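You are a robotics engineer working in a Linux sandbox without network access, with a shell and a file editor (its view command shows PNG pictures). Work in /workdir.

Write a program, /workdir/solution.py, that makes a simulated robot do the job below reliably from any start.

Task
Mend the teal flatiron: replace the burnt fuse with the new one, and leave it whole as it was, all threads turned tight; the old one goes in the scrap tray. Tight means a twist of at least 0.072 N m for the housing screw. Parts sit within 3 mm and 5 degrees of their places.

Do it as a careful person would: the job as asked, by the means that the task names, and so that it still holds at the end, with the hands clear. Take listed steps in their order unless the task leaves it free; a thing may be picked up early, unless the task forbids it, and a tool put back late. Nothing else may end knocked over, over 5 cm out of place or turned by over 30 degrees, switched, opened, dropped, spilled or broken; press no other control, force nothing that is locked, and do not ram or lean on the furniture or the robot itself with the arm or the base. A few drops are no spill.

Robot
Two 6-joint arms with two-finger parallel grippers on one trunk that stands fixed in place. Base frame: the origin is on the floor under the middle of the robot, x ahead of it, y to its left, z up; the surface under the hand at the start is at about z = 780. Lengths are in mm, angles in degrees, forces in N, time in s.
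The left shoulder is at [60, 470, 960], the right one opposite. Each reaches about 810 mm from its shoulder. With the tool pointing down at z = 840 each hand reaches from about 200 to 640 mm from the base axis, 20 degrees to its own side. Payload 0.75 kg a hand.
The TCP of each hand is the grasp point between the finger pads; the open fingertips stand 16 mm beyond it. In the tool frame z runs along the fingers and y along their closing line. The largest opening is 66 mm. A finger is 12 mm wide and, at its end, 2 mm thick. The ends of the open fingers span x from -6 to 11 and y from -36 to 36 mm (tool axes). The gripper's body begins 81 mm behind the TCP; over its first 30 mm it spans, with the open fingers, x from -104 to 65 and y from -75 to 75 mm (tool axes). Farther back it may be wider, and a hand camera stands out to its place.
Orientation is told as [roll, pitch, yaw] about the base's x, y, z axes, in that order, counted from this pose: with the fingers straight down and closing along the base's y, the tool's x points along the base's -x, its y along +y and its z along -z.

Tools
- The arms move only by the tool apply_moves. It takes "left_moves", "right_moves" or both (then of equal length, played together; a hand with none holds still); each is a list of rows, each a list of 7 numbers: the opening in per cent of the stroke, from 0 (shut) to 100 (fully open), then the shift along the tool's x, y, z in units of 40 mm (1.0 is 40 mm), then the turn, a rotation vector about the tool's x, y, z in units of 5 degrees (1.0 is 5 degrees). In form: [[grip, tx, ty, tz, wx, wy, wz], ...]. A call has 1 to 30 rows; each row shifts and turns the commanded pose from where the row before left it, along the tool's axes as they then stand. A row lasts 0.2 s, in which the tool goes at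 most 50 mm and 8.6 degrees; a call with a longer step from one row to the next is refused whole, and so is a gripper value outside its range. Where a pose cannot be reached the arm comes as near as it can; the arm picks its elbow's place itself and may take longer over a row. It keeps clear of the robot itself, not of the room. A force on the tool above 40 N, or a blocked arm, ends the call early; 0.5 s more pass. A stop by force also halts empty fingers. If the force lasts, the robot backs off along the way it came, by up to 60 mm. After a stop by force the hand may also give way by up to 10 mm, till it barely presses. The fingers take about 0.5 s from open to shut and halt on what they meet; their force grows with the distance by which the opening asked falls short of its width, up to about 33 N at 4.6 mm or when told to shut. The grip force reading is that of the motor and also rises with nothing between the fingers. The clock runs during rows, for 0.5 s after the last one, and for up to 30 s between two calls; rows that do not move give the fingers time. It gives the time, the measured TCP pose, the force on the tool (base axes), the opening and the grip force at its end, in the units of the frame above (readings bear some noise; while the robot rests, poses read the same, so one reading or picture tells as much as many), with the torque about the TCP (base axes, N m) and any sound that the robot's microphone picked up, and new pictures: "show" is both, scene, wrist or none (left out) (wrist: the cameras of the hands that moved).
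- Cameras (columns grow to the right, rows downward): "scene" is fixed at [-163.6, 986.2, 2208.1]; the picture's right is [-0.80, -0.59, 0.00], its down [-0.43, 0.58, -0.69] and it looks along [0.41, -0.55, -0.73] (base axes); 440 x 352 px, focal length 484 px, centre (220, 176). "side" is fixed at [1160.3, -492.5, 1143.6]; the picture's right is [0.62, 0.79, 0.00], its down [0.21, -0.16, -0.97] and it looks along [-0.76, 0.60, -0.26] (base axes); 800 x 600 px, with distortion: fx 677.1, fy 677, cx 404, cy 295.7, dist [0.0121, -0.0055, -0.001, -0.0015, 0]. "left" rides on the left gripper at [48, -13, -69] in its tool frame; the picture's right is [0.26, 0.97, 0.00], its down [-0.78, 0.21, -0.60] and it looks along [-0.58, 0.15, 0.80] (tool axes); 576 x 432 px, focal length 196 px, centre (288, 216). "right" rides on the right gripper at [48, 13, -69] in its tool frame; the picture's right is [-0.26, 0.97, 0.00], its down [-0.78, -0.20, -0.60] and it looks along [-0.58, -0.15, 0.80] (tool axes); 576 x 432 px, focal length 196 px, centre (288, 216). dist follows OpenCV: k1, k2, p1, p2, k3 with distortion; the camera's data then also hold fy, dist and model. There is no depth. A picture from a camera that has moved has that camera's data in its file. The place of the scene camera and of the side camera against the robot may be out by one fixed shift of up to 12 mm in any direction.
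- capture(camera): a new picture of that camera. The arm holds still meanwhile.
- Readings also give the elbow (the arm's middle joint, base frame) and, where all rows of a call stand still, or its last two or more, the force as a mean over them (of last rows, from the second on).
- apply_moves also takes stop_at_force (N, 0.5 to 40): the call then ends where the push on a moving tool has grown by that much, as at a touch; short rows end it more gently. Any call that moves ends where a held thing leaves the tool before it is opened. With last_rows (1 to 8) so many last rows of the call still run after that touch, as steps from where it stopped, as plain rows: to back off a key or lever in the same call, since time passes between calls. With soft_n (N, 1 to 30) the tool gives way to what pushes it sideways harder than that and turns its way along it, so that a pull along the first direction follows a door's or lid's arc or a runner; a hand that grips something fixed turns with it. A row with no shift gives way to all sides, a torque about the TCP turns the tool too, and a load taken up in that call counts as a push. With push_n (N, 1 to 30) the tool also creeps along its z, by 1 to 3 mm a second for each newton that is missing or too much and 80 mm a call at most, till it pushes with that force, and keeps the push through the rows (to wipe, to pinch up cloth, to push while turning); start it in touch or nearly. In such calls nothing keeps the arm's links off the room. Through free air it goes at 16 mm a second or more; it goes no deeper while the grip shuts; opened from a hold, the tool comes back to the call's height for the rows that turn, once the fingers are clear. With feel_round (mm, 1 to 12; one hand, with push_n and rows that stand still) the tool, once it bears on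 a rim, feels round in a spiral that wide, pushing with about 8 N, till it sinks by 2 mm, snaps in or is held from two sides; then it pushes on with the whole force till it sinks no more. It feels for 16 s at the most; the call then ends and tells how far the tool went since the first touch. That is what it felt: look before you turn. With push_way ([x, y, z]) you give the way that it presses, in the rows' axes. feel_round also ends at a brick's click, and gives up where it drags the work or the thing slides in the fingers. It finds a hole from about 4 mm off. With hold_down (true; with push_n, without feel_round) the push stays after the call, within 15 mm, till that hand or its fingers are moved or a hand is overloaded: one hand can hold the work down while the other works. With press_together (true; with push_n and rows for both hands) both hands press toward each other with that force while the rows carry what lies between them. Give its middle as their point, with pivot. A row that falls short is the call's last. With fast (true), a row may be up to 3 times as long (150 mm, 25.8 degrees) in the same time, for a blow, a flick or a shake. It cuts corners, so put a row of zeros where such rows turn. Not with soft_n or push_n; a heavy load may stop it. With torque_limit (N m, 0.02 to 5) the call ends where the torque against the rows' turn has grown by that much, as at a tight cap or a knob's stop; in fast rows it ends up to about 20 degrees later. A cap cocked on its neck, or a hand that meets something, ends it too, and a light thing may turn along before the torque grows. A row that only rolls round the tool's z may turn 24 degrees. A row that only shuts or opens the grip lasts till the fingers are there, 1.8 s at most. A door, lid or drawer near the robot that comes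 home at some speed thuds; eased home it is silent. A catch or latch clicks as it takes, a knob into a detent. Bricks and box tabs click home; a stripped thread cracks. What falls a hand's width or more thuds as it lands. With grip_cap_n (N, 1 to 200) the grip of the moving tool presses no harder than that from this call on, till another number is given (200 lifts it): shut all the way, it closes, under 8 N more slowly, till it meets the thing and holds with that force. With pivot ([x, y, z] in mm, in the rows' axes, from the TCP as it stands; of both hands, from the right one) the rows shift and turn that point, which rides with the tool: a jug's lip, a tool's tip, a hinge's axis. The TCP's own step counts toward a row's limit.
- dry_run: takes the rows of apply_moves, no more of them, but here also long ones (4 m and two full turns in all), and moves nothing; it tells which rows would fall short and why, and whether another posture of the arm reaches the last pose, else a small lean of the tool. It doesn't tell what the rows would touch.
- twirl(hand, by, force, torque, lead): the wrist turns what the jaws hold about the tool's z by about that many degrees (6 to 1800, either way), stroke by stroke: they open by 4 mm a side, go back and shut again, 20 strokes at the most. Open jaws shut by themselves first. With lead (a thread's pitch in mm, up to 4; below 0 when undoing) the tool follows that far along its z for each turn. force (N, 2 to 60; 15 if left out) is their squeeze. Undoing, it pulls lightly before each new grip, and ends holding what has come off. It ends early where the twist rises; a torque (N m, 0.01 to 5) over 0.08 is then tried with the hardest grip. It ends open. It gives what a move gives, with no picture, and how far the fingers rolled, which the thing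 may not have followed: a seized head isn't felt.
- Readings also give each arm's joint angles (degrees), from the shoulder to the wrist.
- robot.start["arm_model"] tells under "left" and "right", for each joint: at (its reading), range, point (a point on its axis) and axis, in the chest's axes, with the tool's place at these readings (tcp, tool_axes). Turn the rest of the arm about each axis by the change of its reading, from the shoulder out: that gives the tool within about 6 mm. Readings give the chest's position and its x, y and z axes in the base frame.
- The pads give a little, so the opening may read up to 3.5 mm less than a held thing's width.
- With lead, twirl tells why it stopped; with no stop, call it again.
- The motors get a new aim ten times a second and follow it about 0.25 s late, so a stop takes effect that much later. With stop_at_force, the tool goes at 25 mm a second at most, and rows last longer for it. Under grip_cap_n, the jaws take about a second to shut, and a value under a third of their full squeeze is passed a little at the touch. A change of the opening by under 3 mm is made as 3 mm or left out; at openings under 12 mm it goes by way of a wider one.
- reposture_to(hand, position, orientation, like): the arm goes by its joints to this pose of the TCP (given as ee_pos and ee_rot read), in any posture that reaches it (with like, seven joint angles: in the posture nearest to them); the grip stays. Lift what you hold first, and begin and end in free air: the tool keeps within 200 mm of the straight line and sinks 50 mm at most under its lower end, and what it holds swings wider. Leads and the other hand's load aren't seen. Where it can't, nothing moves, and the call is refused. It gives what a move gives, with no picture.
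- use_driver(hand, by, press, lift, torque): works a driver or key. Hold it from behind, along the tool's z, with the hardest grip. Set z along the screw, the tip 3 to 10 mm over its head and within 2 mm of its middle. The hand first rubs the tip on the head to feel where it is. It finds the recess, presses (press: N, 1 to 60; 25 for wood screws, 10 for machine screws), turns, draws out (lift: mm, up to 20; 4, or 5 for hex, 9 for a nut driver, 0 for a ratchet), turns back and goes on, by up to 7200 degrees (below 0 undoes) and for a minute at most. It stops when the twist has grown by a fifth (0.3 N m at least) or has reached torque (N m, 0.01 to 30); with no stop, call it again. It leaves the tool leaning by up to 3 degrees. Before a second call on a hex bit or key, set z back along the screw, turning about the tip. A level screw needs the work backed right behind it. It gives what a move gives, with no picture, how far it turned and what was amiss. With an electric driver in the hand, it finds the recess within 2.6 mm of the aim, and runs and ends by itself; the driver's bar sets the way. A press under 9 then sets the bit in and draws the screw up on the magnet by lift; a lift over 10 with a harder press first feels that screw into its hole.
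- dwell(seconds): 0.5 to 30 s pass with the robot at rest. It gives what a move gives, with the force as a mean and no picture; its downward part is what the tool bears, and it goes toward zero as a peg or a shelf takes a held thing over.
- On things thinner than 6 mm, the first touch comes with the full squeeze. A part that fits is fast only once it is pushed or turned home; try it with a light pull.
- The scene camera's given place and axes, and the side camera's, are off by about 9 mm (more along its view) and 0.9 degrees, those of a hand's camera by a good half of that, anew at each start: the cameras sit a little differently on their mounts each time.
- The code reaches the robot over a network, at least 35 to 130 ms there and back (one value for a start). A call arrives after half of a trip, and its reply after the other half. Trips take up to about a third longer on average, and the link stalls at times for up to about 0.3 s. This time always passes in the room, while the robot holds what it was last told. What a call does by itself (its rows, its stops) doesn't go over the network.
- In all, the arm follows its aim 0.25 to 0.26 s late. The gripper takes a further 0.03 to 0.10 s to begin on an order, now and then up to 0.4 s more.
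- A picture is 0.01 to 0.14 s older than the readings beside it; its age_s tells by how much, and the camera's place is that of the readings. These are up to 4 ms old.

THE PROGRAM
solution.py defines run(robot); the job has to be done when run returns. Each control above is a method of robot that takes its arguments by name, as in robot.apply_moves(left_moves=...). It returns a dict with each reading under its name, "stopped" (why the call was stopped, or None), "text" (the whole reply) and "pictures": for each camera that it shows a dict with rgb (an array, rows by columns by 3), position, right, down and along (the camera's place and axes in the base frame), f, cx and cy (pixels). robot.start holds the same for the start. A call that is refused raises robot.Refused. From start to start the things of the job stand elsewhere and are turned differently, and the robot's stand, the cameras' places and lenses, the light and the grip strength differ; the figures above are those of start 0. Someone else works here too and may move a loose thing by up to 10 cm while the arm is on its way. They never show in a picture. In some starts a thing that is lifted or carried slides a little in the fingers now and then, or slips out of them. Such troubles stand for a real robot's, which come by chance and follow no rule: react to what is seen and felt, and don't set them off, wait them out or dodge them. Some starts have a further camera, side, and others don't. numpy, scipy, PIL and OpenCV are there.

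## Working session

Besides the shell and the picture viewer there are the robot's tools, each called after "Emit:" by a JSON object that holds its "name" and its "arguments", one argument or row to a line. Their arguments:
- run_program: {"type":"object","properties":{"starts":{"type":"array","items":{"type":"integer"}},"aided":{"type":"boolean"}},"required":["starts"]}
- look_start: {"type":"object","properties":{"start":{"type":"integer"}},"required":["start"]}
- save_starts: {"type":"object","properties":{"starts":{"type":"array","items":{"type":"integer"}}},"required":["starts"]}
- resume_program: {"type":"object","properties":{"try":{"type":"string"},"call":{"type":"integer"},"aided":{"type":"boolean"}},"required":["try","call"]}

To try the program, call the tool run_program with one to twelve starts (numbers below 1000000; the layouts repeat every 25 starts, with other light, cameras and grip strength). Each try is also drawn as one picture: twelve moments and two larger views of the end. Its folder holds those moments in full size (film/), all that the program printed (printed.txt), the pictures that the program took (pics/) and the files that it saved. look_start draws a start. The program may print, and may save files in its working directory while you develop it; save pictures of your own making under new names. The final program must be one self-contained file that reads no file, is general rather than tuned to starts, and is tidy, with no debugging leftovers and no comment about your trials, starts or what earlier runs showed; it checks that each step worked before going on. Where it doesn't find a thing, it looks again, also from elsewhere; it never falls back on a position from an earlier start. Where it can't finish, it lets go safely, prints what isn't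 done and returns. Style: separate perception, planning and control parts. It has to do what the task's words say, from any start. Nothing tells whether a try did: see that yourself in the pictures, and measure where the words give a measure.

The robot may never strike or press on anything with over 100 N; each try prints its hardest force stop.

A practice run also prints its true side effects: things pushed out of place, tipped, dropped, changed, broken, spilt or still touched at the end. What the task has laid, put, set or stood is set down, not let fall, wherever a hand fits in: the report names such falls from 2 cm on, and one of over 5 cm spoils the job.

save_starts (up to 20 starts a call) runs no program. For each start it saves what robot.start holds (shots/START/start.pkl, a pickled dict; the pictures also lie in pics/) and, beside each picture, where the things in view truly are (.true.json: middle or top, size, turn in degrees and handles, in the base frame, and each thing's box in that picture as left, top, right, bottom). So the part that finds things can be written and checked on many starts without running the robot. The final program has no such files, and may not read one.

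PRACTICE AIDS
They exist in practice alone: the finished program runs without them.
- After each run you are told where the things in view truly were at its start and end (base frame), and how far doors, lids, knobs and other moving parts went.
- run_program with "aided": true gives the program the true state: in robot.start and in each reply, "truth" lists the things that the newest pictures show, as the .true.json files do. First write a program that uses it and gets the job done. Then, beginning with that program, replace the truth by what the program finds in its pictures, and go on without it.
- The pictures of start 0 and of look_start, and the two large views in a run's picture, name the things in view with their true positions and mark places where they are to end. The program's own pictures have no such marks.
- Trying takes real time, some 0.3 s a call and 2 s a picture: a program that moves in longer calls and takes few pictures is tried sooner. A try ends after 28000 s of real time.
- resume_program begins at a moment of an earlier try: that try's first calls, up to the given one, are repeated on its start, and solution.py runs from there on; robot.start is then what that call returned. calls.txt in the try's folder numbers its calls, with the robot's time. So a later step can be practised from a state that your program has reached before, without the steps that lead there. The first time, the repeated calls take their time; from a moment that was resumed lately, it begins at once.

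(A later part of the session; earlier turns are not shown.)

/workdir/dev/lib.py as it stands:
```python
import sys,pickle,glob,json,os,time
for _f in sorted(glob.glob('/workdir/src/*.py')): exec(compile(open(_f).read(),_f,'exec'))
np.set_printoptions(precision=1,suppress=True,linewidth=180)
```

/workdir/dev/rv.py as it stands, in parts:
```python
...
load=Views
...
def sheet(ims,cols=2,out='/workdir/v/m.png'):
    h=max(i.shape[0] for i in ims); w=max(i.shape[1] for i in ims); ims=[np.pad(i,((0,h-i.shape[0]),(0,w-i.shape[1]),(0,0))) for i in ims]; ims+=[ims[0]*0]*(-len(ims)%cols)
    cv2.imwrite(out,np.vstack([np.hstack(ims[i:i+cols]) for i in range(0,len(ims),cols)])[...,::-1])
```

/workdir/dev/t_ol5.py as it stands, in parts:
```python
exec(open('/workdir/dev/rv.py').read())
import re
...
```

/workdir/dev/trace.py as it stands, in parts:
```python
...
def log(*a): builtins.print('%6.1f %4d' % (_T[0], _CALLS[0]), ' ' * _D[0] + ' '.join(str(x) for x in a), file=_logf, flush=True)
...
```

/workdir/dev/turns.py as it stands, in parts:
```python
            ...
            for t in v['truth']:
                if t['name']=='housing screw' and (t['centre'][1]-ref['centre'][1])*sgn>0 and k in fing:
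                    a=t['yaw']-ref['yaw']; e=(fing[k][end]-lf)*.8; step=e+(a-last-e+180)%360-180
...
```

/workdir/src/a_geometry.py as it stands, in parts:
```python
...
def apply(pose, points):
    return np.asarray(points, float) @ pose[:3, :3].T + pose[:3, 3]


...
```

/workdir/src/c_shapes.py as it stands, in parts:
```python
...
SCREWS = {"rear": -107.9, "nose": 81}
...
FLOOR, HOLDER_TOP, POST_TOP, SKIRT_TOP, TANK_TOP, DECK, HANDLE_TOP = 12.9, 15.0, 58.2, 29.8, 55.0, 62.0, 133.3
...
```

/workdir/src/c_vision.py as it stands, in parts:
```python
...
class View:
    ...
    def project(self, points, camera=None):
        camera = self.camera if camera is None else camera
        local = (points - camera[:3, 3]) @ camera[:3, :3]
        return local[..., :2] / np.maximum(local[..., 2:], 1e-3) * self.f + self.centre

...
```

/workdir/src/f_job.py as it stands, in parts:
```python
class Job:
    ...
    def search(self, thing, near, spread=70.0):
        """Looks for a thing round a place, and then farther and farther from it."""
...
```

```bash
cd /workdir; ls runs/063_start180; cat runs/063_start180/printed.txt | head
```

```text
calls.txt
film
film.png
log.txt
moves.pkl
pics
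printed.txt
solution.py
views.pkl
```

```bash
cd /workdir; sed -n 896,966p runs/063_start185/log.txt | cut -c1-220 | grep -v "left the tool"
```

```text
1947.4  991  <grip [0,3] [351.5 116.7 867.6]  F[-1.   0.1  0.1] tz 0.072 gap 7.4 
1949.0  992  TEXT stopped in row 4 (left hand): the torque grew by the amount asked; the commanded pose is now the measured one
1949.0  992  !! [] stopped in row 4 (left hand): the torque grew by the amount asked; the commanded pose is now the measured one F [ 0.6  0.3 -1.4]
1950.0  993  <grip [13.50,1] [351.6 116.5 867.6]  F[ 0.4 -0.5 -0.2] tz 0.015 gap 13.3 
1950.0  993 <resists (1,) True turned -3.41 
1950.0  993 >turn_screw stance(left nose lean 16 to 0 sw 22.5) -4.31
1956.1  999   <sink [-0.73,True] [351.3 117.8 866.5] e[ 0.4 -0.2 -0.7 -0.3 -0.3  0.2] F[-2.3  4.8  5.1] tz -0.011 gap 13.3 
1956.1  999  <ready [351.3 117.8 866.5] e[ 0.4 -0.2 -0.7 -0.3 -0.3  0.2] F[-2.3  4.8  5.1] tz -0.011 gap 13.3 
1962.9 1000  <strokes [3,24.00,13.50,0.00] [351.5 114.9 866.9]  F[-2.2  1.5  8.4] tz -0.064 gap 7.4 
1963.9 1001  <grip [13.50,1] [350.7 115.1 866.6]  F[-2.1  1.3  7.2] tz -0.062 gap 13.7 
1963.9 1002  VIEW 107 left screw [358, 114, 850] y-32.0 t0| needle [358, 87, 843] y97.0 t0| soleplate [357, 18, 822] y89.0 t0
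1963.9 1002  sight iron q0.94 n67 d [ 0.8 -0.4  0.3 -0.  -0.  -0.3] sd [0.8 0.3 0.6 0.4 0.4 0.2]
1963.9 1002  head [-0.1  0.2] in tool [-0.8 -1.3 14.7]
1970.5 1008   <settle [352.6 116.8 871.6] e[ 0.5 -0.9  0.4 -0.2  0.1  0. ] F[-1.1 -0.3  1. ] tz 0.048 gap 13.3 
1976.7 1014   <sink [-0.64,True] [353.1 116.3 866.6] e[ 1.  -1.4 -0.6  0.2  0.2 -0.2] F[-2.4  3.   7.5] tz 0.007 gap 13.3 
1978.6 1016   <settle [351.8 118.3 871.6] e[-0.3  0.5  0.3  0.2  0.2 -0.2] F[ 2.4 -3.6 -1.1] tz -0.004 gap 13.3 
1981.7 1019   <sink [-0.50,True] [353.5 118.3 866.7] e[ 1.4  0.5 -0.5 -0.3 -0.2  0.2] F[-2.   3.9  5.5] tz 0.000 gap 13.7 
1981.7 1019  <ready [353.5 118.3 866.7] e[ 1.4  0.5 -0.5 -0.3 -0.2  0.2] F[-2.   3.9  5.5] tz 0.000 gap 13.7 
1988.6 1020  <strokes [3,24.00,13.50,0.00] [351.5 113.7 866.3]  F[-2.6  0.3 11.8] tz -0.087 gap 7.4 
1989.6 1021  <grip [13.50,1] [352.4 113.6 866.8]  F[-0.6 -0.4  7.2] tz -0.047 gap 13.7 
1989.6 1022  VIEW 108 left screw [358, 114, 850] y-33.0 t1| needle [358, 87, 843] y96.0 t0
1989.6 1022  sight iron q0.94 n66 d [ 0.2 -0.2  0.4 -0.   0.  -0. ] sd [0.8 0.3 0.6 0.4 0.4 0.2]
1989.6 1022  head [-0.1 -0.1] in tool [-1.9  0.6 14.4]
1993.9 1026   <settle [352.8 117.  872.9] e[ 0.5 -0.5  1.6  0.  -0.1 -0.4] F[ 0.8 -0.3  1.3] tz -0.009 gap 13.3 
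1998.0 1030   <sink [-0.62,True] [353.9 116.9 866.7] e[ 1.6 -0.6 -0.6  0.2  0.1 -0.1] F[-3.4  4.9  5.3] tz -0.008 gap 13.7 
1998.0 1030  <ready [353.9 116.9 866.7] e[ 1.6 -0.6 -0.6  0.2  0.1 -0.1] F[-3.4  4.9  5.3] tz -0.008 gap 13.7 
2005.2 1031  <strokes [3,24.00,13.50,0.00] [351.5 112.6 867.1]  F[-1.4  1.  10.8] tz -0.133 gap 7.4 
2006.3 1032  <grip [13.50,1] [352.2 113.3 866.6]  F[-1.8  0.3  5. ] tz -0.050 gap 13.3 
2006.3 1033  VIEW 109 left screw [358, 114, 850] y-34.0 t0
2006.3 1033  sight iron q0.94 n66 d [-0.   0.   0.3 -0.   0.  -0.1] sd [0.8 0.3 0.6 0.4 0.4 0.2]
2006.3 1033  head [-0.1  0.2] in tool [-1.9  0.2 14.2]
2008.5 1035   <settle [352.  117.5 871.4] e[-0.3 -0.2  0.2  0.2  0.1 -0.1] F[ 2.1 -3.  -1.8] tz -0.032 gap 13.3 
2011.5 1038   <sink [-0.65,True] [352.1 118.5 866.6] e[-0.2  0.8 -0.7  0.3  0.3  0.2] F[-2.8  3.6  7.7] tz 0.061 gap 13.7 
2011.5 1038  <ready [352.1 118.5 866.6] e[-0.2  0.8 -0.7  0.3  0.3  0.2] F[-2.8  3.6  7.7] tz 0.061 gap 13.7 
2018.4 1039  <strokes [3,24.00,13.50,0.00] [351.6 113.8 867. ]  F[-3.8  0.2 11. ] tz -0.109 gap 7.4 
2019.4 1040  <grip [13.50,1] [352.1 114.2 866.7]  F[-3.1 -0.   7.9] tz -0.046 gap 13.7 
2019.4 1041  VIEW 110 left screw [358, 114, 850] y-35.0 t0| needle [358, 87, 843] y95.0 t0
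2019.4 1041  sight iron q0.94 n66 d [ 0.1 -0.1  0.4 -0.   0.   0.1] sd [0.8 0.3 0.6 0.4 0.4 0.2]
2019.4 1041  head [-0.4 -0.1] in tool [-1.4  0.2 14.4]
2021.6 1043   <settle [351.8 117.  871.8] e[-0.1 -0.6  0.5 -0.2 -0.1  0.1] F[ 2.2 -3.  -1.4] tz -0.014 gap 13.3 
2025.7 1047   <sink [-0.75,True] [352.9 117.8 866.6] e[ 1.1  0.2 -0.8  0.2 -0.1  0.5] F[-0.4  2.9  6.6] tz -0.003 gap 13.3 
2025.7 1047  <ready [352.9 117.8 866.6] e[ 1.1  0.2 -0.8  0.2 -0.1  0.5] F[-0.4  2.9  6.6] tz -0.003 gap 13.3 
2032.6 1048  <strokes [3,24.00,13.50,0.00] [351.4 114.6 867. ]  F[-2.6  0.5  7.9] tz -0.123 gap 7.4 
2033.9 1049  <grip [13.50,1] [351.4 115.  866.8]  F[-1.6  0.7  5.1] tz -0.039 gap 13.3 
2033.9 1050  VIEW 111 left 
2033.9 1050  sight iron q0.94 n65 d [ 0.5  0.2  0.4  0.  -0.   0. ] sd [0.8 0.3 0.6 0.4 0.4 0.2]
2033.9 1050  head [-0.4  0.2] in tool [-0.7 -0.8 14.6]
2036.1 1052   <settle [351.4 118.3 870.9] e[-0.6  0.4 -0.5  0.1 -0.1 -0. ] F[ 2.2 -3.2 -2.1] tz -0.022 gap 13.3 
2039.2 1055   <sink [-0.70,True] [353.4 117.3 866.7] e[ 1.4 -0.6 -0.7 -0.5 -0.4  0.1] F[-1.8  3.1  5.5] tz 0.041 gap 13.3 
2039.2 1055  <ready [353.4 117.3 866.7] e[ 1.4 -0.6 -0.7 -0.5 -0.4  0.1] F[-1.8  3.1  5.5] tz 0.041 gap 13.3 
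2046.5 1056  <strokes [3,24.00,13.50,0.00] [351.1 112.4 866.6]  F[-5.5  0.3  8.4] tz -0.034 gap 6.7 
2047.5 1057  <grip [13.50,1] [351.5 112.6 866.8]  F[-2.8 -0.9  6.3] tz -0.060 gap 14.1 
2047.5 1058  VIEW 112 left 
2047.5 1058  sight iron q0.94 n68 d [ 0.7 -0.2  0.4 -0.  -0.   0.1] sd [0.8 0.2 0.5 0.4 0.4 0.2]
2047.5 1058  head [-0.1 -0.1] in tool [-3.2 -0.3 14. ]
2055.1 1065   <settle [353.1 117.7 871.8] e[ 0.6  0.   0.5 -0.1 -0.   0. ] F[-1.3  0.5  1.7] tz -0.013 gap 13.7 
2059.2 1069   <sink [-0.69,True] [353.8 116.5 866.6] e[ 1.4 -1.2 -0.7  0.  -0.1  0.1] F[-1.3  0.5  3.1] tz 0.015 gap 13.7 
2061.1 1071   <settle [352.9 118.1 870.8] e[ 0.5  0.4 -0.5  0.2 -0.2  0. ] F[ 2.9 -3.8 -1.1] tz 0.041 gap 13.7 
2063.1 1073   <sink [-0.69,True] [352.  117.4 866.6] e[-0.4 -0.2 -0.7  0.1  0.1 -0. ] F[-1.1  2.1  3.5] tz 0.000 gap 13.7 
2063.1 1073  <ready [352.  117.4 866.6] e[-0.4 -0.2 -0.7  0.1  0.1 -0. ] F[-1.1  2.1  3.5] tz 0.000 gap 13.7 
2065.4 1075  <grip [0,3] [351.6 117.4 866.8]  F[-0.3  0.5  0.3] tz 0.007 gap 7.4 
2067.3 1076  !! [] stopped in row 4 (left hand): the torque grew by the amount asked; the commanded pose is now the measured one F [ 0.7  0.4 -0.1]
2068.4 1077  <grip [13.50,1] [352.6 118.3 866.8]  F[-0.1  0.6  0.1] tz 0.012 gap 13.3 
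2071.8 1080  <grip [0,3] [351.4 117.8 866.8]  F[-0.  -0.  -0.1] tz -0.006 gap 7.4 
2074.6 1082  <grip [13.50,1] [352.2 118.2 866.9]  F[-0.  -0.2 -0.8] tz 0.004 gap 13.3 
2078.1 1085  <grip [0,3] [351.6 117.1 867.1]  F[-0.6 -0.8 -0.2] tz 0.015 gap 7.4 
2080.6 1087  <grip [13.50,1] [352.8 117.6 867. ]  F[ 0.6 -0.9 -0.6] tz -0.055 gap 13.3 
2080.6 1087 <resists (1,) False turned -4.43 
2085.7 1092  <settle [352.3 117.9 872.2] e[-0.1  0.2  0.4  0.4 -0.1  0.1] F[-2.4  3.3  0.4] tz -0.000 gap 13.3 
2087.1 1093  <grip [5.50,3] [351.9 117.4 872.1]  F[-0.5  0.7  0.9] tz -0.016 gap 4.4 
2088.2 1094  <grip [13.50] [351.8 117.7 872. ]  F[-1.7  1.9  0.3] tz 0.002 gap 13.3 
```

```bash
cd /workdir; cat > dev/t_res.py <<'E'
import re,glob,sys
for d in sorted(glob.glob('runs/05[78]_*')+glob.glob('runs/063_*')):
    try: L=open(d+'/log.txt').read().splitlines()
    except: continue
    out={}; step=None; seq=''
    for l in L:
        m=re.search(r'== (undo|turn) the (\w+)',l)
        if m: step=m.group(1)+' '+m.group(2)
        if '<ready' in l: seq=''
        m=re.search(r'<grip \[0,3\].*tz ([-\d.]+) gap ([\d.]+)',l)
        if m: seq+='.' if 6.5<float(m.group(2))<10 else 'x'
        if '!!' in l and 'torque grew' in l and seq: seq=seq[:-1]+'S'
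        if '<resists' in l: out.setdefault(step,[]).append(seq)
    print(d[5:], ' | '.join('%s: %s'%(k,' '.join(v)) for k,v in out.items()))
E
python3 dev/t_res.py | cut -c1-420
```

```text
057_start100 
057_start101 
057_start102 
057_start103 
057_start104 
057_start105 
057_start108 
057_start110 
057_start112 
057_start116 
057_start117 
057_start122 
058_start125 undo nose: .. | undo rear: .. | turn nose: SS .SS | turn rear: .. SS SS
058_start126 undo nose: .. | undo rear: ..
058_start127 undo nose: .. | undo rear: .. | turn nose: SS .. SS SS | turn rear: SS SS
058_start128 undo nose: .. | undo rear: ..
058_start129 undo nose: .. | undo rear: .. | turn nose: S.. S.. SS SS | turn rear: SS S.S
058_start130 undo nose: .. | undo rear: .. | turn nose: .. .. .. .. .. .. SS | turn rear: SS SS
058_start133 undo nose: .. | undo rear: .x .. | turn nose: .S. SS SS | turn rear: ..
058_start135 undo nose: .. | undo rear: .. | turn nose: .. .. .. SS .. .. .. SS SS | turn rear: SS .. SS SS
058_start137 undo nose: .. | undo rear: ..
058_start142 undo nose: .. | undo rear: .. ..
058_start147 undo nose: .. | undo rear: xx
058_start148 undo nose: .. | undo rear: ..
063_start175 undo nose: .S. | undo rear: ..
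063_start176 undo nose: .. | undo rear: .. | turn nose: S.. SS .. .. S.. .. .. .. .. S.. SS SS | turn rear: .. .. .SS SS
063_start177 undo nose: .. | undo rear: .. | turn nose: .. .. .. SS .S. .. SS SS | turn rear: SS SS
063_start178 undo nose: .. | undo rear: .. | turn nose: SS SS | turn rear: .S. .S. S.S SS
063_start180 undo nose: .. | undo rear: .. | turn nose: .. SS SS | turn rear: SS SS
063_start183 undo nose: .. | undo rear: .x xx
063_start185 undo nose: .. | undo rear: .. | turn nose: .. .S. S.. S.. S.S S.. S.. SS .S. .. .. .. .. .. .. .. S.. .. .. .. S.. .. S.. .. SS .. .. SS .. S.. .. .. .SS
063_start187 undo nose: .. | undo rear: .. | turn nose: .. SS .. .. .S. .. .. .S. .. .. .. .. .. .. .. .. .. .. .. .. .. .. .S. .. .. .. .. .. .. .. .. .. S.. ..
063_start191 undo nose: .. | undo rear: .. | turn nose: .. .. .. SS .. .. .. .. .. .. .. S.. S.. .. .. .. .. .. SS | turn rear: .. .. SS SS
063_start192 undo nose: .. | undo rear: .x ..
063_start197 undo nose: .. | undo rear: .x .x | turn nose: .. SS SS
063_start198 undo nose: .. | undo rear: .. | turn nose: SS .. SS .. S.. .. .SS .SS | turn rear: SS .S. .. SS .. .. .. .. .. .. .. .. .. .. S.. .. .. S.. .. ..
```

```bash
cd /workdir; cat dev/rv.py; cat src/c_vision.py | sed -n 1,120p
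```

```text
"""load the views of a run: V=load('054_start30'); V[k].bench is the belief just before that view"""
exec(open('/workdir/dev/lib.py').read())
sys.path.insert(0,'/workdir/dev')
def _shape(n): return HEADS[n[6:]] if n.startswith('HEADS.') else globals()[n]
class Views:
    def __init__(s,run):
        s.dir=glob.glob('/workdir/runs/'+run)[0] if not run.startswith('/') else run
        s.model,s.D=pickle.load(open(s.dir+'/views.pkl','rb'))
        s.files=[f for f in sorted(glob.glob(s.dir+'/pics/*.png'),key=lambda f:int(f.split('/')[-1].split('_')[0])) if not f.split('/')[-1].startswith('000') and 'scene' not in f.split('/')[-1]] or sorted(glob.glob(s.dir+'/v*.png'))
    def __len__(s): return len(s.D)
    def __getitem__(s,k):
        d=s.D[k]; c=Calibration(Chain(s.model[d['side']],np.array([0,0,960.])),d['mount']); c.values=d['values']
        raw=cv2.imread(s.files[k])[...,::-1].copy(); v=View(dict(d['pic'],rgb=raw),c,d['q'],d['gap']); v.develop(d['gains']); v.raw=raw; v.name='%s v%d'%(s.dir.split('start')[-1],k); v.d=d; v.truth=d['truth']
        B=v.bench=Bench(Thing([_shape(n) for n in d['iron'][0]],d['iron'][1],'iron')); B.board.pose=d['board']; B.loose=[Thing([_shape(n) for n in sh],p,nm) for nm,sh,p in d['loose']]
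        v.balance(B.board,B.others()); return v
    def true(s,k,name): return [t for t in s.D[k]['truth'] if name in t['name']]
load=Views
def draw(view,outlines=(),s=2,crop=None,gam=.8,label='',r=.8):
    im=cv2.resize(np.clip(view.rgb,0,255).astype(np.uint8),None,fx=s,fy=s,interpolation=cv2.INTER_CUBIC); im=(255*(im/255.)**gam).astype(np.uint8)
    for o,P in outlines:
        for a,w,e in zip(view.project(apply(P,o.points)),o.weights,o.misses(P)):
            if abs(a).max()<3000: cv2.circle(im,(int((a[0]*s-.5)*8),int((a[1]*s-.5)*8)),int(8*r),(0,255,0) if w>.3 and abs(e)<1.2 else (255,0,255),-1,cv2.LINE_AA,3)
    if crop is not None: im=im[int(crop[1]*s):int(crop[3]*s),int(crop[0]*s):int(crop[2]*s)].copy()
    cv2.putText(im,view.name+' '+label,(3,12),0,.45,(255,255,0),1,cv2.LINE_AA); return im
def show(v,thing=None,spread=Bench.LYING,**k):
    thing=thing or v.bench.iron; S=v.bench.sighting(thing,[v],spread)
    return draw(v,[(S.outlines[0],S.pose)],label='q%.2f n%d'%(S.quality,S.count),**k)
def around(v,p,w=60,h=45):
    u=np.clip(v.project(np.array(p,float)),(w,h),v.size-(w,h)).astype(int); return (u[0]-w,u[1]-h,u[0]+w,u[1]+h)
def sheet(ims,cols=2,out='/workdir/v/m.png'):
    h=max(i.shape[0] for i in ims); w=max(i.shape[1] for i in ims); ims=[np.pad(i,((0,h-i.shape[0]),(0,w-i.shape[1]),(0,0))) for i in ims]; ims+=[ims[0]*0]*(-len(ims)%cols)
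    cv2.imwrite(out,np.vstack([np.hstack(ims[i:i+cols]) for i in range(0,len(ims),cols)])[...,::-1])


EDGE_TRUST = 0.5
UNSEEN = 0.12


def tone(rgb):
    return np.log(np.asarray(rgb, np.float32) + 10)


def likeness(tones, wanted):
    """How well colours agree, from 0 to 1. Light and shade count less than hue."""
    gap = tones - wanted
    level = gap.mean(-1)
    allowed = 0.07 + 0.3 * np.linalg.norm(wanted - wanted.mean(-1, keepdims=True), axis=-1)
    hue = np.sum((gap - level[..., None]) ** 2, axis=-1) / allowed ** 2
    return 1 / (1 + hue + (level / 0.45) ** 2)


class Thing:
    """Shapes that move as one, and where they are."""

    def __init__(self, shapes, pose, name=""):
        self.shapes, self.pose, self.name = list(shapes), pose, name
        self.askew = False

    @property
    def solids(self):
        return [solid for shape in self.shapes for solid in shape.solids]

    @property
    def corners(self):
        return np.vstack([shape.corners for shape in self.shapes])

    @property
    def middle(self):
        corners = self.corners
        return (corners.min(0) + corners.max(0)) / 2

    @property
    def foot(self):
        """The height, in its own frame, of what it stands on."""
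        return self.shapes[0].corners[:, 2].min()

    @property
    def place(self):
        return apply(self.pose, self.middle)

    @property
    def size(self):
        return np.linalg.norm(np.ptp(self.corners, axis=0))

    @property
    def fewest_edges(self):
        """How many edge points have to be in view to tell it from something else."""
        return 0.4 * self.size

    @property
    def headings(self):
        """The turns at which to try it in a search: half a circle if both its ends look alike."""
        return range(0, 180 if self.shapes[0] in (NEW_FUSE, BURNT_FUSE, TRAY) else 360, 12)

    def at(self, pose):
        return Thing(self.shapes, pose)


def fingers_of(tool, gap):
    return [Thing([FINGER], tool @ np.diag([1.0, side, 1.0, 1.0]) @ frame((0, gap / 2, 0))) for side in (1, -1)]


def cast(origin, rays, things):
    """Follows unit rays to what they hit first: its distance, its colour, the light on it, the thing's index."""
    count = len(rays)
    depth, colour, light, owner = np.full(count, np.inf), np.zeros((count, 3)), np.ones(count), np.full(count, -1)
    for index, thing in enumerate(things):
        eye, ways = apply(inverse(thing.pose), origin), rays @ thing.pose[:3, :3]
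        for solid in thing.solids:
            toward = solid.middle - eye
            near = np.flatnonzero(toward @ toward - (ways @ toward) ** 2 < solid.radius ** 2)
            slope = ways[near] @ solid.planes[:, :3].T
            reach = -(solid.planes[:, :3] @ eye + solid.planes[:, 3]) / np.where(slope == 0, 1e-12, slope)
            entries = np.where(slope < 0, reach, -np.inf)
            entry = entries.max(1)
            hit = (entry > 0) & (entry < np.where(slope >= 0, reach, np.inf).min(1)) & (entry < depth[near])
            near = near[hit]
            depth[near], colour[near], owner[near] = entry[hit], solid.colour, index
            light[near] = 0.7 + 0.3 * solid.planes[entries[hit].argmax(1), :3] @ thing.pose[2, :3]
    return depth, colour, light, owner


class View:
    """What a hand's camera sees at given joint readings and opening."""

    def __init__(self, picture, calibration, q, gap):
        self.rgb = picture["rgb"]
        self.f, self.centre = picture["f"], np.array([picture["cx"], picture["cy"]])
        self.size = np.array(self.rgb.shape[1::-1])
        self.calibration, self.q, self.gap = calibration, q, gap
        self.refresh()

    def refresh(self):
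        self.camera, self.tool = self.calibration.camera(self.q), self.calibration.tool(self.q)
        self.eye = self.camera[:3, 3]
        self.fingers = fingers_of(self.tool, self.gap)

    def project(self, points, camera=None):
        camera = self.camera if camera is None else camera
        local = (points - camera[:3, 3]) @ camera[:3, :3]
        return local[..., :2] / np.maximum(local[..., 2:], 1e-3) * self.f + self.centre

    def rays(self, pixels):
        return unit(np.c_[(pixels - self.centre) / self.f, np.ones(len(pixels))]) @ self.camera[:3, :3].T

    def inside(self, pixels, margin=4):
        return ((pixels > margin) & (pixels < self.size - margin)).all(-1)

    def colours(self, pixels):
        grid = (pixels - 0.5).astype(np.float32).reshape(len(pixels), -1, 2)
        found = cv2.remap(self.rgb, grid, None, cv2.INTER_LINEAR, borderMode=cv2.BORDER_REPLICATE)
        return found.reshape(*pixels.shape[:-1], 3)
```

```bash
cd /workdir; sed -n 120,520p src/c_vision.py
```

```text
        return found.reshape(*pixels.shape[:-1], 3)

    def pixel_grid(self, step):
        return np.mgrid[step / 2:self.size[0]:step, step / 2:self.size[1]:step].reshape(2, -1).T

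    def develop(self, gains):
        """Smooths the grain and applies colour gains."""
        self.rgb = cv2.GaussianBlur(self.rgb.astype(np.float32), (0, 0), 0.6) * np.float32(gains)

    def balance(self, board, others):
        """Takes the camera's colour cast and exposure out, going by the bare board. Returns the gains."""
        pixels = self.pixel_grid(10)
        bare = cast(self.eye, self.rays(pixels), [board] + others + self.fingers)[3] == 0
        if bare.sum() >= 25:
            gains = np.array(WOOD) / np.maximum(np.median(self.colours(pixels[bare]), axis=0), 1)
            if np.ptp(np.log(gains)) < 0.45 and abs(np.log(gains.mean())) < 0.8:
                self.rgb = self.rgb * np.float32(gains)
                return gains
        return np.ones(3)


class Outline:
    """The edge points of a thing that a view should show, and where it does show them."""

    def __init__(self, view, thing, others):
        self.view = view
        eye = np.r_[apply(inverse(thing.pose), view.eye), 1]
        facing = np.vstack([shape.sides @ eye for shape in thing.shapes]) > 0
        sharp = np.concatenate([shape.sharp for shape in thing.shapes])
        crisp = np.concatenate([shape.crisp for shape in thing.shapes])
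        index = np.flatnonzero(crisp & ((facing[:, 0] != facing[:, 1]) | (facing.all(1) & sharp)))
        points = np.vstack([shape.points for shape in thing.shapes])[index]
        tangents = np.vstack([shape.tangents for shape in thing.shapes])[index]
        places = apply(thing.pose, points)
        pixels = view.project(places)
        along = view.project(apply(thing.pose, points + 0.1 * tangents)) - pixels
        normals = unit(along)[:, ::-1] * (1, -1)
        distance = np.linalg.norm(places - view.eye, axis=1)
        keep = np.flatnonzero(view.inside(pixels) & (np.linalg.norm(along, axis=1) * distance > 0.03 * view.f))
        scene = [thing] + others
        keep = keep[cast(view.eye, view.rays(pixels[keep]), scene)[0] > distance[keep] - 0.8]
        keep = keep[np.unique(np.c_[pixels[keep] // 3, np.abs(normals[keep, 0]) > 0.7], axis=0, return_index=True)[1]]
        probes = (pixels[keep, None] + normals[keep, None] * np.array([[-1.5], [1.5], [-4], [4]])).reshape(-1, 2)
        depth, colour, light, owner = cast(view.eye, view.rays(probes), scene)
        hidden = ((owner > 0) & (depth < np.repeat(distance[keep], 4) - 3)).reshape(-1, 4).any(1)
        known, wanted = (owner >= 0).reshape(-1, 4), tone(colour * light[:, None]).reshape(-1, 4, 3)
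        clear = ~hidden & (np.linalg.norm(wanted[:, 0] - wanted[:, 1], axis=1) > 0.15)
        keep, known, wanted = keep[clear], known[clear], wanted[clear]
        self.points, self.normals, self.pixels = points[keep], normals[keep], pixels[keep]
        self.known, self.wanted = known[:, :2], wanted[:, :2]
        crowded = (np.linalg.norm(wanted[:, :2] - wanted[:, 2:], axis=2) > 0.5).any(1)
        self.worth = np.where(crowded, 0.35, 1.0)
        self.weights = np.zeros(len(keep))

    def search(self, reach):
        """Looks across each edge, so many pixels either way, for a step between the colours that belong there."""
        if not len(self.points):
            return self
        steps = np.arange(-reach - 3, reach + 4)
        line = self.pixels[:, None] + self.normals[:, None] * steps[:, None]
        along = self.normals[:, None, ::-1] * (1, -1)
        profile = sum(self.view.colours(line + along * k) for k in (-1, 0, 1)) / 3
        slope = np.linalg.norm(profile[:, 2:] - profile[:, :-2], axis=2)[:, 1:-1]
        before, at, after = slope[:, :-2], slope[:, 1:-1], slope[:, 2:]
        tones = tone(profile)
        sides = tones[:, 1:-5], tones[:, 5:-1]
        change = sides[1] - sides[0]
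        strength = np.linalg.norm(change, axis=2)
        score = np.minimum(strength / 0.25, 1) * (strength > 0.06) * (at >= before) * (at > after)
        for k in (0, 1):
            fits = likeness(sides[k], self.wanted[:, None, k])
            score *= np.where(self.known[:, k, None], 0.2 + 0.8 * fits, 0.7) ** 0.7
        agreement = np.sum(unit(change) * unit(self.wanted[:, 1] - self.wanted[:, 0])[:, None], axis=2)
        score *= np.where(self.known.all(1)[:, None], np.clip(0.55 + 0.6 * agreement, 0.15, 1), 1)
        best = np.arange(len(score)), (score * np.sqrt(at) * np.exp(-(steps[3:-3] / (reach + 1)) ** 2)).argmax(1)
        fine = 0.5 * (after[best] - before[best]) / np.maximum(2 * at[best] - before[best] - after[best], 1e-3)
        self.pixels = self.pixels + self.normals * (steps[3:-3][best[1]] + np.clip(fine, -0.5, 0.5))[:, None]
        self.weights = np.minimum(score[best] / 0.35, 1) * self.worth
        return self

    def misses(self, pose, camera=None):
        """Pixels by which the edges found lie off those of the thing at a pose."""
        return np.sum((self.view.project(apply(pose, self.points), camera) - self.pixels) * self.normals, axis=1)

    def doubt(self, thing, spread):
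        """How unsure the thing's pose would remain if all these edges were found."""
        covariance = robust_fit(lambda change: self.misses(moved(thing.pose, thing.middle, change)),
                                self.worth, np.zeros(6), np.array(spread, float), 1, rounds=1)[1]
        return np.sqrt(np.diag(covariance))


def robust_fit(misses, weights, values, spread, scale, rounds=3):
    """Values, expected within their spread of zero, that make most of the misses small; and their covariance."""
    now = misses(values)
    jacobian = np.column_stack([(misses(values + step) - now) / 0.01 for step in np.diag(spread) * 0.01])
    for _ in range(rounds):
        trust = weights / (1 + (now / scale) ** 2) ** 2 * EDGE_TRUST
        system = jacobian.T @ (jacobian * trust[:, None]) + np.eye(len(values))
        values = values - spread * np.linalg.solve(system, jacobian.T @ (now * trust) + values / spread)
        now = misses(values)
    return values, np.linalg.inv(system) * np.outer(spread, spread)


def moved(pose, pivot, change):
    """A pose after a shift and a turn about a pivot, all in its own axes."""
    return pose @ frame(pivot + change[:3], turn(change[3:])) @ frame(-pivot)


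class Sighting:
    """A thing's pose as fitted to its edges in some views, and how well they bear it out."""

    def __init__(self, views, thing, others, spread, reaches=(8, 5, 3, 2), pivot=None):
        pivot = thing.middle if pivot is None else pivot
        change, self.pose = np.zeros(6), thing.pose
        for reach in reaches:
            self.outlines = [Outline(view, thing.at(self.pose), others + view.fingers).search(reach) for view in views]
            weights = np.concatenate([outline.weights for outline in self.outlines])
            change, covariance = robust_fit(lambda c: self.misses(moved(thing.pose, pivot, c)), weights, change,
                                            np.array(spread, float), 0.6 * reach)
            self.pose = moved(thing.pose, pivot, change)
        self.count = len(weights)
        worth = sum(outline.worth.sum() for outline in self.outlines)
        self.quality = float(np.sum(weights * (np.abs(self.misses(self.pose)) < 1.2)) / (worth + 4))
        self.doubt = np.sqrt(np.diag(covariance))

    @property
    def borne_out(self):
        return self.quality > 0.5 or self.quality > 0.38 and self.count > 200

    def misses(self, pose):
        return np.concatenate([outline.misses(pose) for outline in self.outlines])


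def patches(eye, thing, board):
    """Spots on a thing and on the board round it, as seen from a point, and their colours."""
    middle, radius = thing.place, thing.size * 0.6
    across = np.linalg.svd((middle - eye)[None])[2][1:]
    rays = unit(middle - eye + np.mgrid[-1:1:26j, -1:1:26j].reshape(2, -1).T @ across * radius)
    depth, colour, _, owner = cast(eye, rays, [thing])
    own = owner == 0
    round_it = ndimage.binary_dilation(own.reshape(26, 26), iterations=2).ravel() & ~own & (rays[:, 2] < -0.1)
    depth[round_it], colour[round_it] = (board.pose[2, 3] - eye[2]) / rays[round_it, 2], WOOD
    used = own | round_it
    return eye + rays[used] * depth[used, None], colour[used]


def candidates(views, thing, board, screens, radius, turns, count=4):
    """The poses within a radius and a set of turns at which a thing's colours fit the views best."""
    size, middle = thing.size, thing.place
    step = np.clip(size / 20, 3, 10)
    axis = np.arange(-(radius // step), radius // step + 1) * step
    shifts = np.stack(np.meshgrid(axis, axis, [0], indexing="ij"), -1).reshape(-1, 3)
    poses = [frame(middle, turn([0, 0, angle])) @ frame(-middle) @ thing.pose for angle in turns]
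    scores = np.zeros((len(poses), len(shifts)))
    for view in views:
        covered = cast(view.eye, view.rays(view.pixel_grid(4)), screens + view.fingers)[3] >= 0
        shown = np.kron(~covered.reshape(view.size // 4).T, np.ones((4, 4), bool))
        tones = tone(view.rgb)
        fits = {colour: likeness(tones, tone(np.array(colour) * 0.9)) ** 2
                for colour in {solid.colour for solid in thing.solids} | {WOOD}}
        maps = {colour: np.float32(np.where(shown, fit / (sum(fits.values()) + 0.06), UNSEEN))
                for colour, fit in fits.items()}
        moves = np.float32(shifts @ view.camera[:3, :3])[:, None]
        for score, pose in zip(scores, poses):
            places, colours = patches(view.eye, thing.at(pose), board)
            kinds, kind, counts = np.unique(colours, axis=0, return_inverse=True, return_counts=True)
            for index, colour in enumerate(map(tuple, kinds)):
                local = np.float32(apply(inverse(view.camera), places[kind.ravel() == index])) + moves
                pixels = local[..., :2] / np.maximum(local[..., 2:], 1) * np.float32(view.f) + np.float32(view.centre)
                found = np.concatenate([cv2.remap(maps[colour], part, None, cv2.INTER_NEAREST, borderValue=UNSEEN)
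                                        for part in np.array_split(pixels, len(pixels) // 30000 + 1)])
                score += np.log(found.mean(1) + 0.02) * np.sqrt(counts[index]) / np.sqrt(counts).sum()
    scores = np.exp(scores / len(views))
    found = []
    for _ in range(count):
        k, i = np.unravel_index(scores.argmax(), scores.shape)
        if scores[k, i] > 1.5 * UNSEEN:
            found.append((scores[k, i], shifted(poses[k], shifts[i])))
        scores[np.ix_(np.abs(wrap(np.array(turns) - turns[k])) < 35,
                      np.linalg.norm(shifts - shifts[i], axis=1) < size / 4)] = -1
    return found


def upright_axes(view, place):
    """Two axes, to the side and up, of the upright plane at a place that faces a view."""
    return np.array([unit(np.cross(UP, place - view.eye)), UP])


def find_head(view, housing, place, axes, reach=10.0):
    """How far from a place, along two axes, a screw's head shows as a disc against the teal housing; or None."""
    step = 0.3
    line = np.arange(-reach - 6, reach + 6, step)
    shifts = np.stack(np.meshgrid(line, line, indexing="ij"), -1)
    places = place + shifts @ axes
    tones = tone(view.colours(view.project(places)))
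    teal = np.clip((tones[..., 1:].mean(-1) - tones[..., 0]) / 0.4, 0, 1)
    behind = cast(view.eye, unit(places.reshape(-1, 3) - view.eye), [housing] + view.fingers)[1]
    shown = np.float32(ndimage.binary_erosion((behind == TEAL).all(1).reshape(teal.shape), iterations=3))
    radius = np.hypot(*np.mgrid[-20:21, -20:21]) * step

    def mean(zone, if_hidden):
        kernel = np.float32(zone / zone.sum())
        return (cv2.filter2D(teal * shown, -1, kernel) + 0.03 * if_hidden) / (cv2.filter2D(shown, -1, kernel) + 0.03)

    contrast = (mean((radius > 4.1) & (radius < 5.9), 0) - mean(radius < 3.9, 1))[20:-20, 20:-20]
    best = np.unravel_index(contrast.argmax(), contrast.shape)
    return shifts[20:-20, 20:-20][best] if contrast[best] > 0.3 else None


def find_knob(view, housing):
    """How high the needle's wide red knob stands over the housing's deck, as seen from the side; or None."""
    step = 0.5
    place = apply(housing.pose, (NEEDLE_X, 0, DECK))
    place += KNOB_RADIUS * unit((view.eye - place) * (1, 1, 0))
    shifts = np.stack(np.meshgrid(np.arange(-20, 20, step), np.arange(-8, 40, step)), -1)
    tones = tone(view.colours(view.project(place + shifts @ upright_axes(view, place))))
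    red = tones[..., 0] - tones[..., 1:].mean(-1) > 0.45
    runs, count = ndimage.label(red.sum(1) * step > 14)
    return shifts[runs == np.bincount(runs)[1:].argmax() + 1][0, 0, 1] if count else None


def calibrate(calibration, outlines, finger_outlines, things, spreads, scale):
    """Fits an arm's calibration, and the poses of some things, to edges found in its views.

    outlines holds one list of Outlines for each thing; finger_outlines holds (Outline, which finger).
    """
    count = len(calibration.SPREAD)
    views = {id(outline.view): outline.view for group in outlines for outline in group}

    def poses(values):
        return [moved(thing.pose, thing.middle, change) for thing, change in zip(things, values[count:].reshape(-1, 6))]

    def misses(values):
        cameras = {key: calibration.camera(view.q, values[:count]) for key, view in views.items()}
        mount = calibration.camera_in_tool(values[:count])
        return np.concatenate(
            [outline.misses(pose, cameras[id(outline.view)])
             for group, pose in zip(outlines, poses(values)) for outline in group]
            + [outline.misses(fingers_of(np.eye(4), outline.view.gap)[k].pose, mount) for outline, k in finger_outlines])

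    weights = np.concatenate([outline.weights * 0.3 for group in outlines for outline in group]
                             + [outline.weights * 0.3 for outline, _ in finger_outlines])
    values = robust_fit(misses, weights, np.r_[calibration.values, np.zeros(6 * len(things))],
                        np.r_[calibration.SPREAD, np.ravel(spreads)], scale)[0]
    calibration.values = values[:count]
    for thing, pose in zip(things, poses(values)):
        thing.pose = pose
    for view in views.values():
        view.refresh()


class BoardMap:
    """Which cells of the job board were last seen bare."""

    CELL = 5.0

    def __init__(self, board):
        self.board = board
        low, high = board.corners.min(0), board.corners.max(0)
        grid = np.mgrid[low[0] + 2:high[0]:self.CELL, low[1] + 2:high[1]:self.CELL, 0:1]
        self.cells = np.moveaxis(grid, 0, -1)[:, :, 0]
        self.bare = np.zeros(self.cells.shape[:2], bool)
        self.steepness = np.zeros(self.bare.shape)

    def update(self, view, things):
        """Takes in a view, except where one from more straight above has told already, or a thing's shade lies."""
        places = apply(self.board.pose, self.cells)
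        rays = unit(places - view.eye)
        seen = view.inside(view.project(places)) & (np.linalg.norm(places - view.eye, axis=2) < 620)
        seen[seen] = cast(view.eye, rays[seen], things + view.fingers)[3] < 0
        steepness = -rays[..., 2]
        seen = ndimage.binary_erosion(seen, iterations=2, border_value=1)
        seen &= steepness > np.clip(self.steepness, 0.4, 0.8)
        for thing in things:
            seen &= ~(self.bare & self.covered(thing, 0.12 * thing.size + 5))
        spots = places[:, :, None] + box((-2, 0, 2), (-2, 0, 2), (0,))
        gap = tone(view.colours(view.project(spots))) - tone(WOOD)
        levels = gap.mean(-1)
        level, hue = levels.mean(-1), np.linalg.norm((gap - levels[..., None]).mean(-2), axis=-1)
        bare = (hue < 0.085) & (level > -0.8) & (level < 0.2) & ((hue < 0.05) | (np.ptp(levels, axis=-1) < 0.2))
        self.bare[seen], self.steepness[seen] = bare[seen], steepness[seen]
        blots = ndimage.label(~self.bare, np.ones((3, 3)))[0]
        self.bare |= np.bincount(blots.ravel())[blots] < 6
        self.bare = np.pad(self.bare[2:-2, 2:-2], 2, mode="edge")

    def covered(self, thing, margin):
        """The cells under a thing, and those within a margin of it."""
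        corners = apply(inverse(self.board.pose) @ thing.pose, thing.corners)[:, :2]
        sides = ConvexHull(corners).equations
        return (self.cells[..., :2] @ sides[:, :2].T + sides[:, 2]).max(-1) < margin


class Bench:
    """What is known of the things at the bench, kept up to date from views."""

    LYING = (4, 4, 1.0, 0.4, 0.4, 3)
    CLOSE = (2, 2, 1.0, 0.4, 0.4, 1.5)
    UNSURE = (8, 8, 10, 4, 4, 6)
    FALLEN = (10, 10, 12, 12, 9, 10)
    BESIDE = (2, 1.5, 2.5, 0.25, 0.7, 0.4)
    FAR = (22, 16, 12, 10, 8, 6, 5, 4, 3, 2)

    def __init__(self, iron):
        self.iron = iron
        self.board = Thing([BOARD], iron.pose)
        self.map = BoardMap(self.board)
        self.loose, self.hands = [], []

    def others(self, *left_out):
        return [thing for thing in [self.iron] + self.loose + self.hands if thing not in left_out]

    def laid(self, thing, place, yaw, on=None):
        """The pose of a thing that stands on the board, or at a height, with its middle over a place."""
        height = self.board.pose[2, 3] if on is None else on
        return frame((place[0], place[1], height), turn([0, 0, yaw])) @ frame(-np.r_[thing.middle[:2], thing.foot])

    def ground(self, thing):
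        """The height of what a thing stands on: the board, or the floor of the tray."""
        in_tray = any(TRAY in other.shapes and np.linalg.norm(other.place - thing.place) < 40
                      for other in self.others(thing))
        return self.board.pose[2, 3] + TRAY_FLOOR * in_tray

    def sighting(self, thing, views, spread, pose=None, **options):
        return Sighting(views, thing if pose is None else thing.at(pose), self.others(thing) + [self.board],
                        spread, **options)

    def confirm(self, thing, views, spread=LYING):
        """Corrects a thing's pose if the views show it about where it was."""
        level = self.laid(thing, thing.place, heading(thing.pose), self.ground(thing))
        seen = self.sighting(thing, views, spread, thing.pose if thing.askew else level)
        if not seen.borne_out:
            return False
        thing.pose = seen.pose
        return True

    def seek(self, thing, views, radius, turns=range(0, 360, 12), spread=LYING, reaches=(8, 5, 3, 2)):
        """Searches the views for a thing that may have been shifted and turned."""
        best, best_pose = 0, None
        for score, pose in candidates(views, thing, self.board, [], radius, turns):
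            pose = self.sighting(thing, views, np.multiply(spread, (2, 2, 1.5, 1.2, 1.2, 2.5)), pose,
                                 reaches=reaches).pose
            seen = self.sighting(thing, views, spread, pose, reaches=(4, 2, 2))
            if seen.quality > 0.55 and seen.count >= thing.fewest_edges and seen.quality + score > best:
                best, best_pose = seen.quality + score, seen.pose
        if best_pose is not None:
            thing.pose = best_pose
        return best_pose is not None

    def seen_beside(self, thing, view):
        """A thing as the free hand's view from the side shows it, or None."""
        seen = self.sighting(thing, [view], self.BESIDE, reaches=(6, 4, 3, 2, 2))
        return thing.at(seen.pose) if seen.quality > 0.45 and seen.count > 40 else None

    def screw_lift(self, housing, view, x):
        """How high the held housing is over its seat at a screw, and by how much the screw's head stands higher
        than if its tip were in the post. None if a view from the side does not tell.
        """
        housing, iron = self.seen_beside(housing, view), self.seen_beside(self.iron, view)
        if housing and iron:
            height = apply(inverse(iron.pose) @ housing.pose, (x, 0, DECK))[2] - DECK
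            place = apply(housing.pose, (x, 0, DECK + HEAD_MIDDLE + max(FREE_SCREW - height, 0)))
            shift = find_head(view, housing, place, upright_axes(view, place), 7.0)
            if shift is not None:
                return height, max(shift[1], abs(shift[0]) - 1.5)
        return None

    def seek_fallen(self, thing, views, seats):
        """Searches the views for a thing that has dropped: into a seat, on the board, or askew on something."""
        def fitted(pose, views, reaches):
            pose = self.sighting(thing, views, self.FALLEN, pose, reaches=reaches).pose
            return self.sighting(thing, views, self.FALLEN, pose, reaches=(3, 2))

        def merit(seen):
            return seen.quality * seen.count / (seen.count + thing.fewest_edges)

        if not views:
            return False
        turns = range(-60, 61, 12) if thing.size > 100 else thing.headings
        guesses = list(seats)
        for height in (0, 18, 36, POST_TOP):
            level = self.laid(thing, thing.place, heading(thing.pose), self.board.pose[2, 3] + height)
            guesses += [pose for _, pose in candidates(views, thing.at(level), self.board, [], 110, turns, 2)]
        best = max((fitted(pose, views, (12, 9, 6, 4)) for pose in guesses), key=merit)
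        for angle in (12, 25, 25):
            if best.quality < 0.65:
                tilts = [(0, 0, 0, side * angle * x, side * angle * y, 0) for side in (1, -1) for x, y in ((1, 0), (0, 0.6))]
                best = max([best] + [fitted(moved(best.pose, thing.middle, np.array(tilt)), views, (12, 9, 6, 4))
                                     for tilt in tilts], key=merit)
        if not best.borne_out or best.count < thing.fewest_edges:
            return False
        thing.pose = best.pose
        for height in (self.ground(thing), self.board.pose[2, 3] + thing.foot):
            level = self.sighting(thing, views, self.LYING, self.laid(thing, thing.place, heading(best.pose), height))
            if level.quality > 0.85 * best.quality:
                best = level
                break
        thing.pose = best.pose
        gap = offset(best.pose, self.laid(thing, thing.place, heading(best.pose), self.ground(thing)))
        thing.askew = bool(abs(gap[2]) > 3 or np.linalg.norm(gap[3:5]) > 2.5 + 100 / thing.size)
        return True
```

```bash
cd /workdir; cat > dev/t_rc.py <<'E'
exec(open('/workdir/dev/rv.py').read())
ims=[]
for run,ks,end in (('063_start185',[92,93,94,95,96,97,99,101,107,110],'nose'),('063_start187',[109,110,111,112,113,114,115,116,120,122],'nose'),('063_start198',[133,134,135,136,137,138,139,141,143,145],'rear'),('063_start176',[141,142,143,144,145,146,147,148,151,153],'rear')):
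    V=load(run)
    for k in ks:
        v=V[k]; p=apply(v.bench.iron.pose,(SCREWS[end],0,DECK+3.2))
        u=v.project(p).astype(int); c=v.raw[u[1]-22:u[1]+22,u[0]-22:u[0]+22]
        im=cv2.resize(c,None,fx=4,fy=4,interpolation=cv2.INTER_CUBIC)
        t=[t for t in v.truth if t['name']=='housing screw' and np.linalg.norm(np.array(t['centre'][:2])-p[:2])<25]
        cv2.putText(im,'%d y%s'%(k,t[0]['yaw'] if t else '?'),(3,12),0,.45,(255,255,0),1); ims.append(im)
sheet(ims,10)
E
python3 dev/t_rc.py
```

```text
(no output)
```

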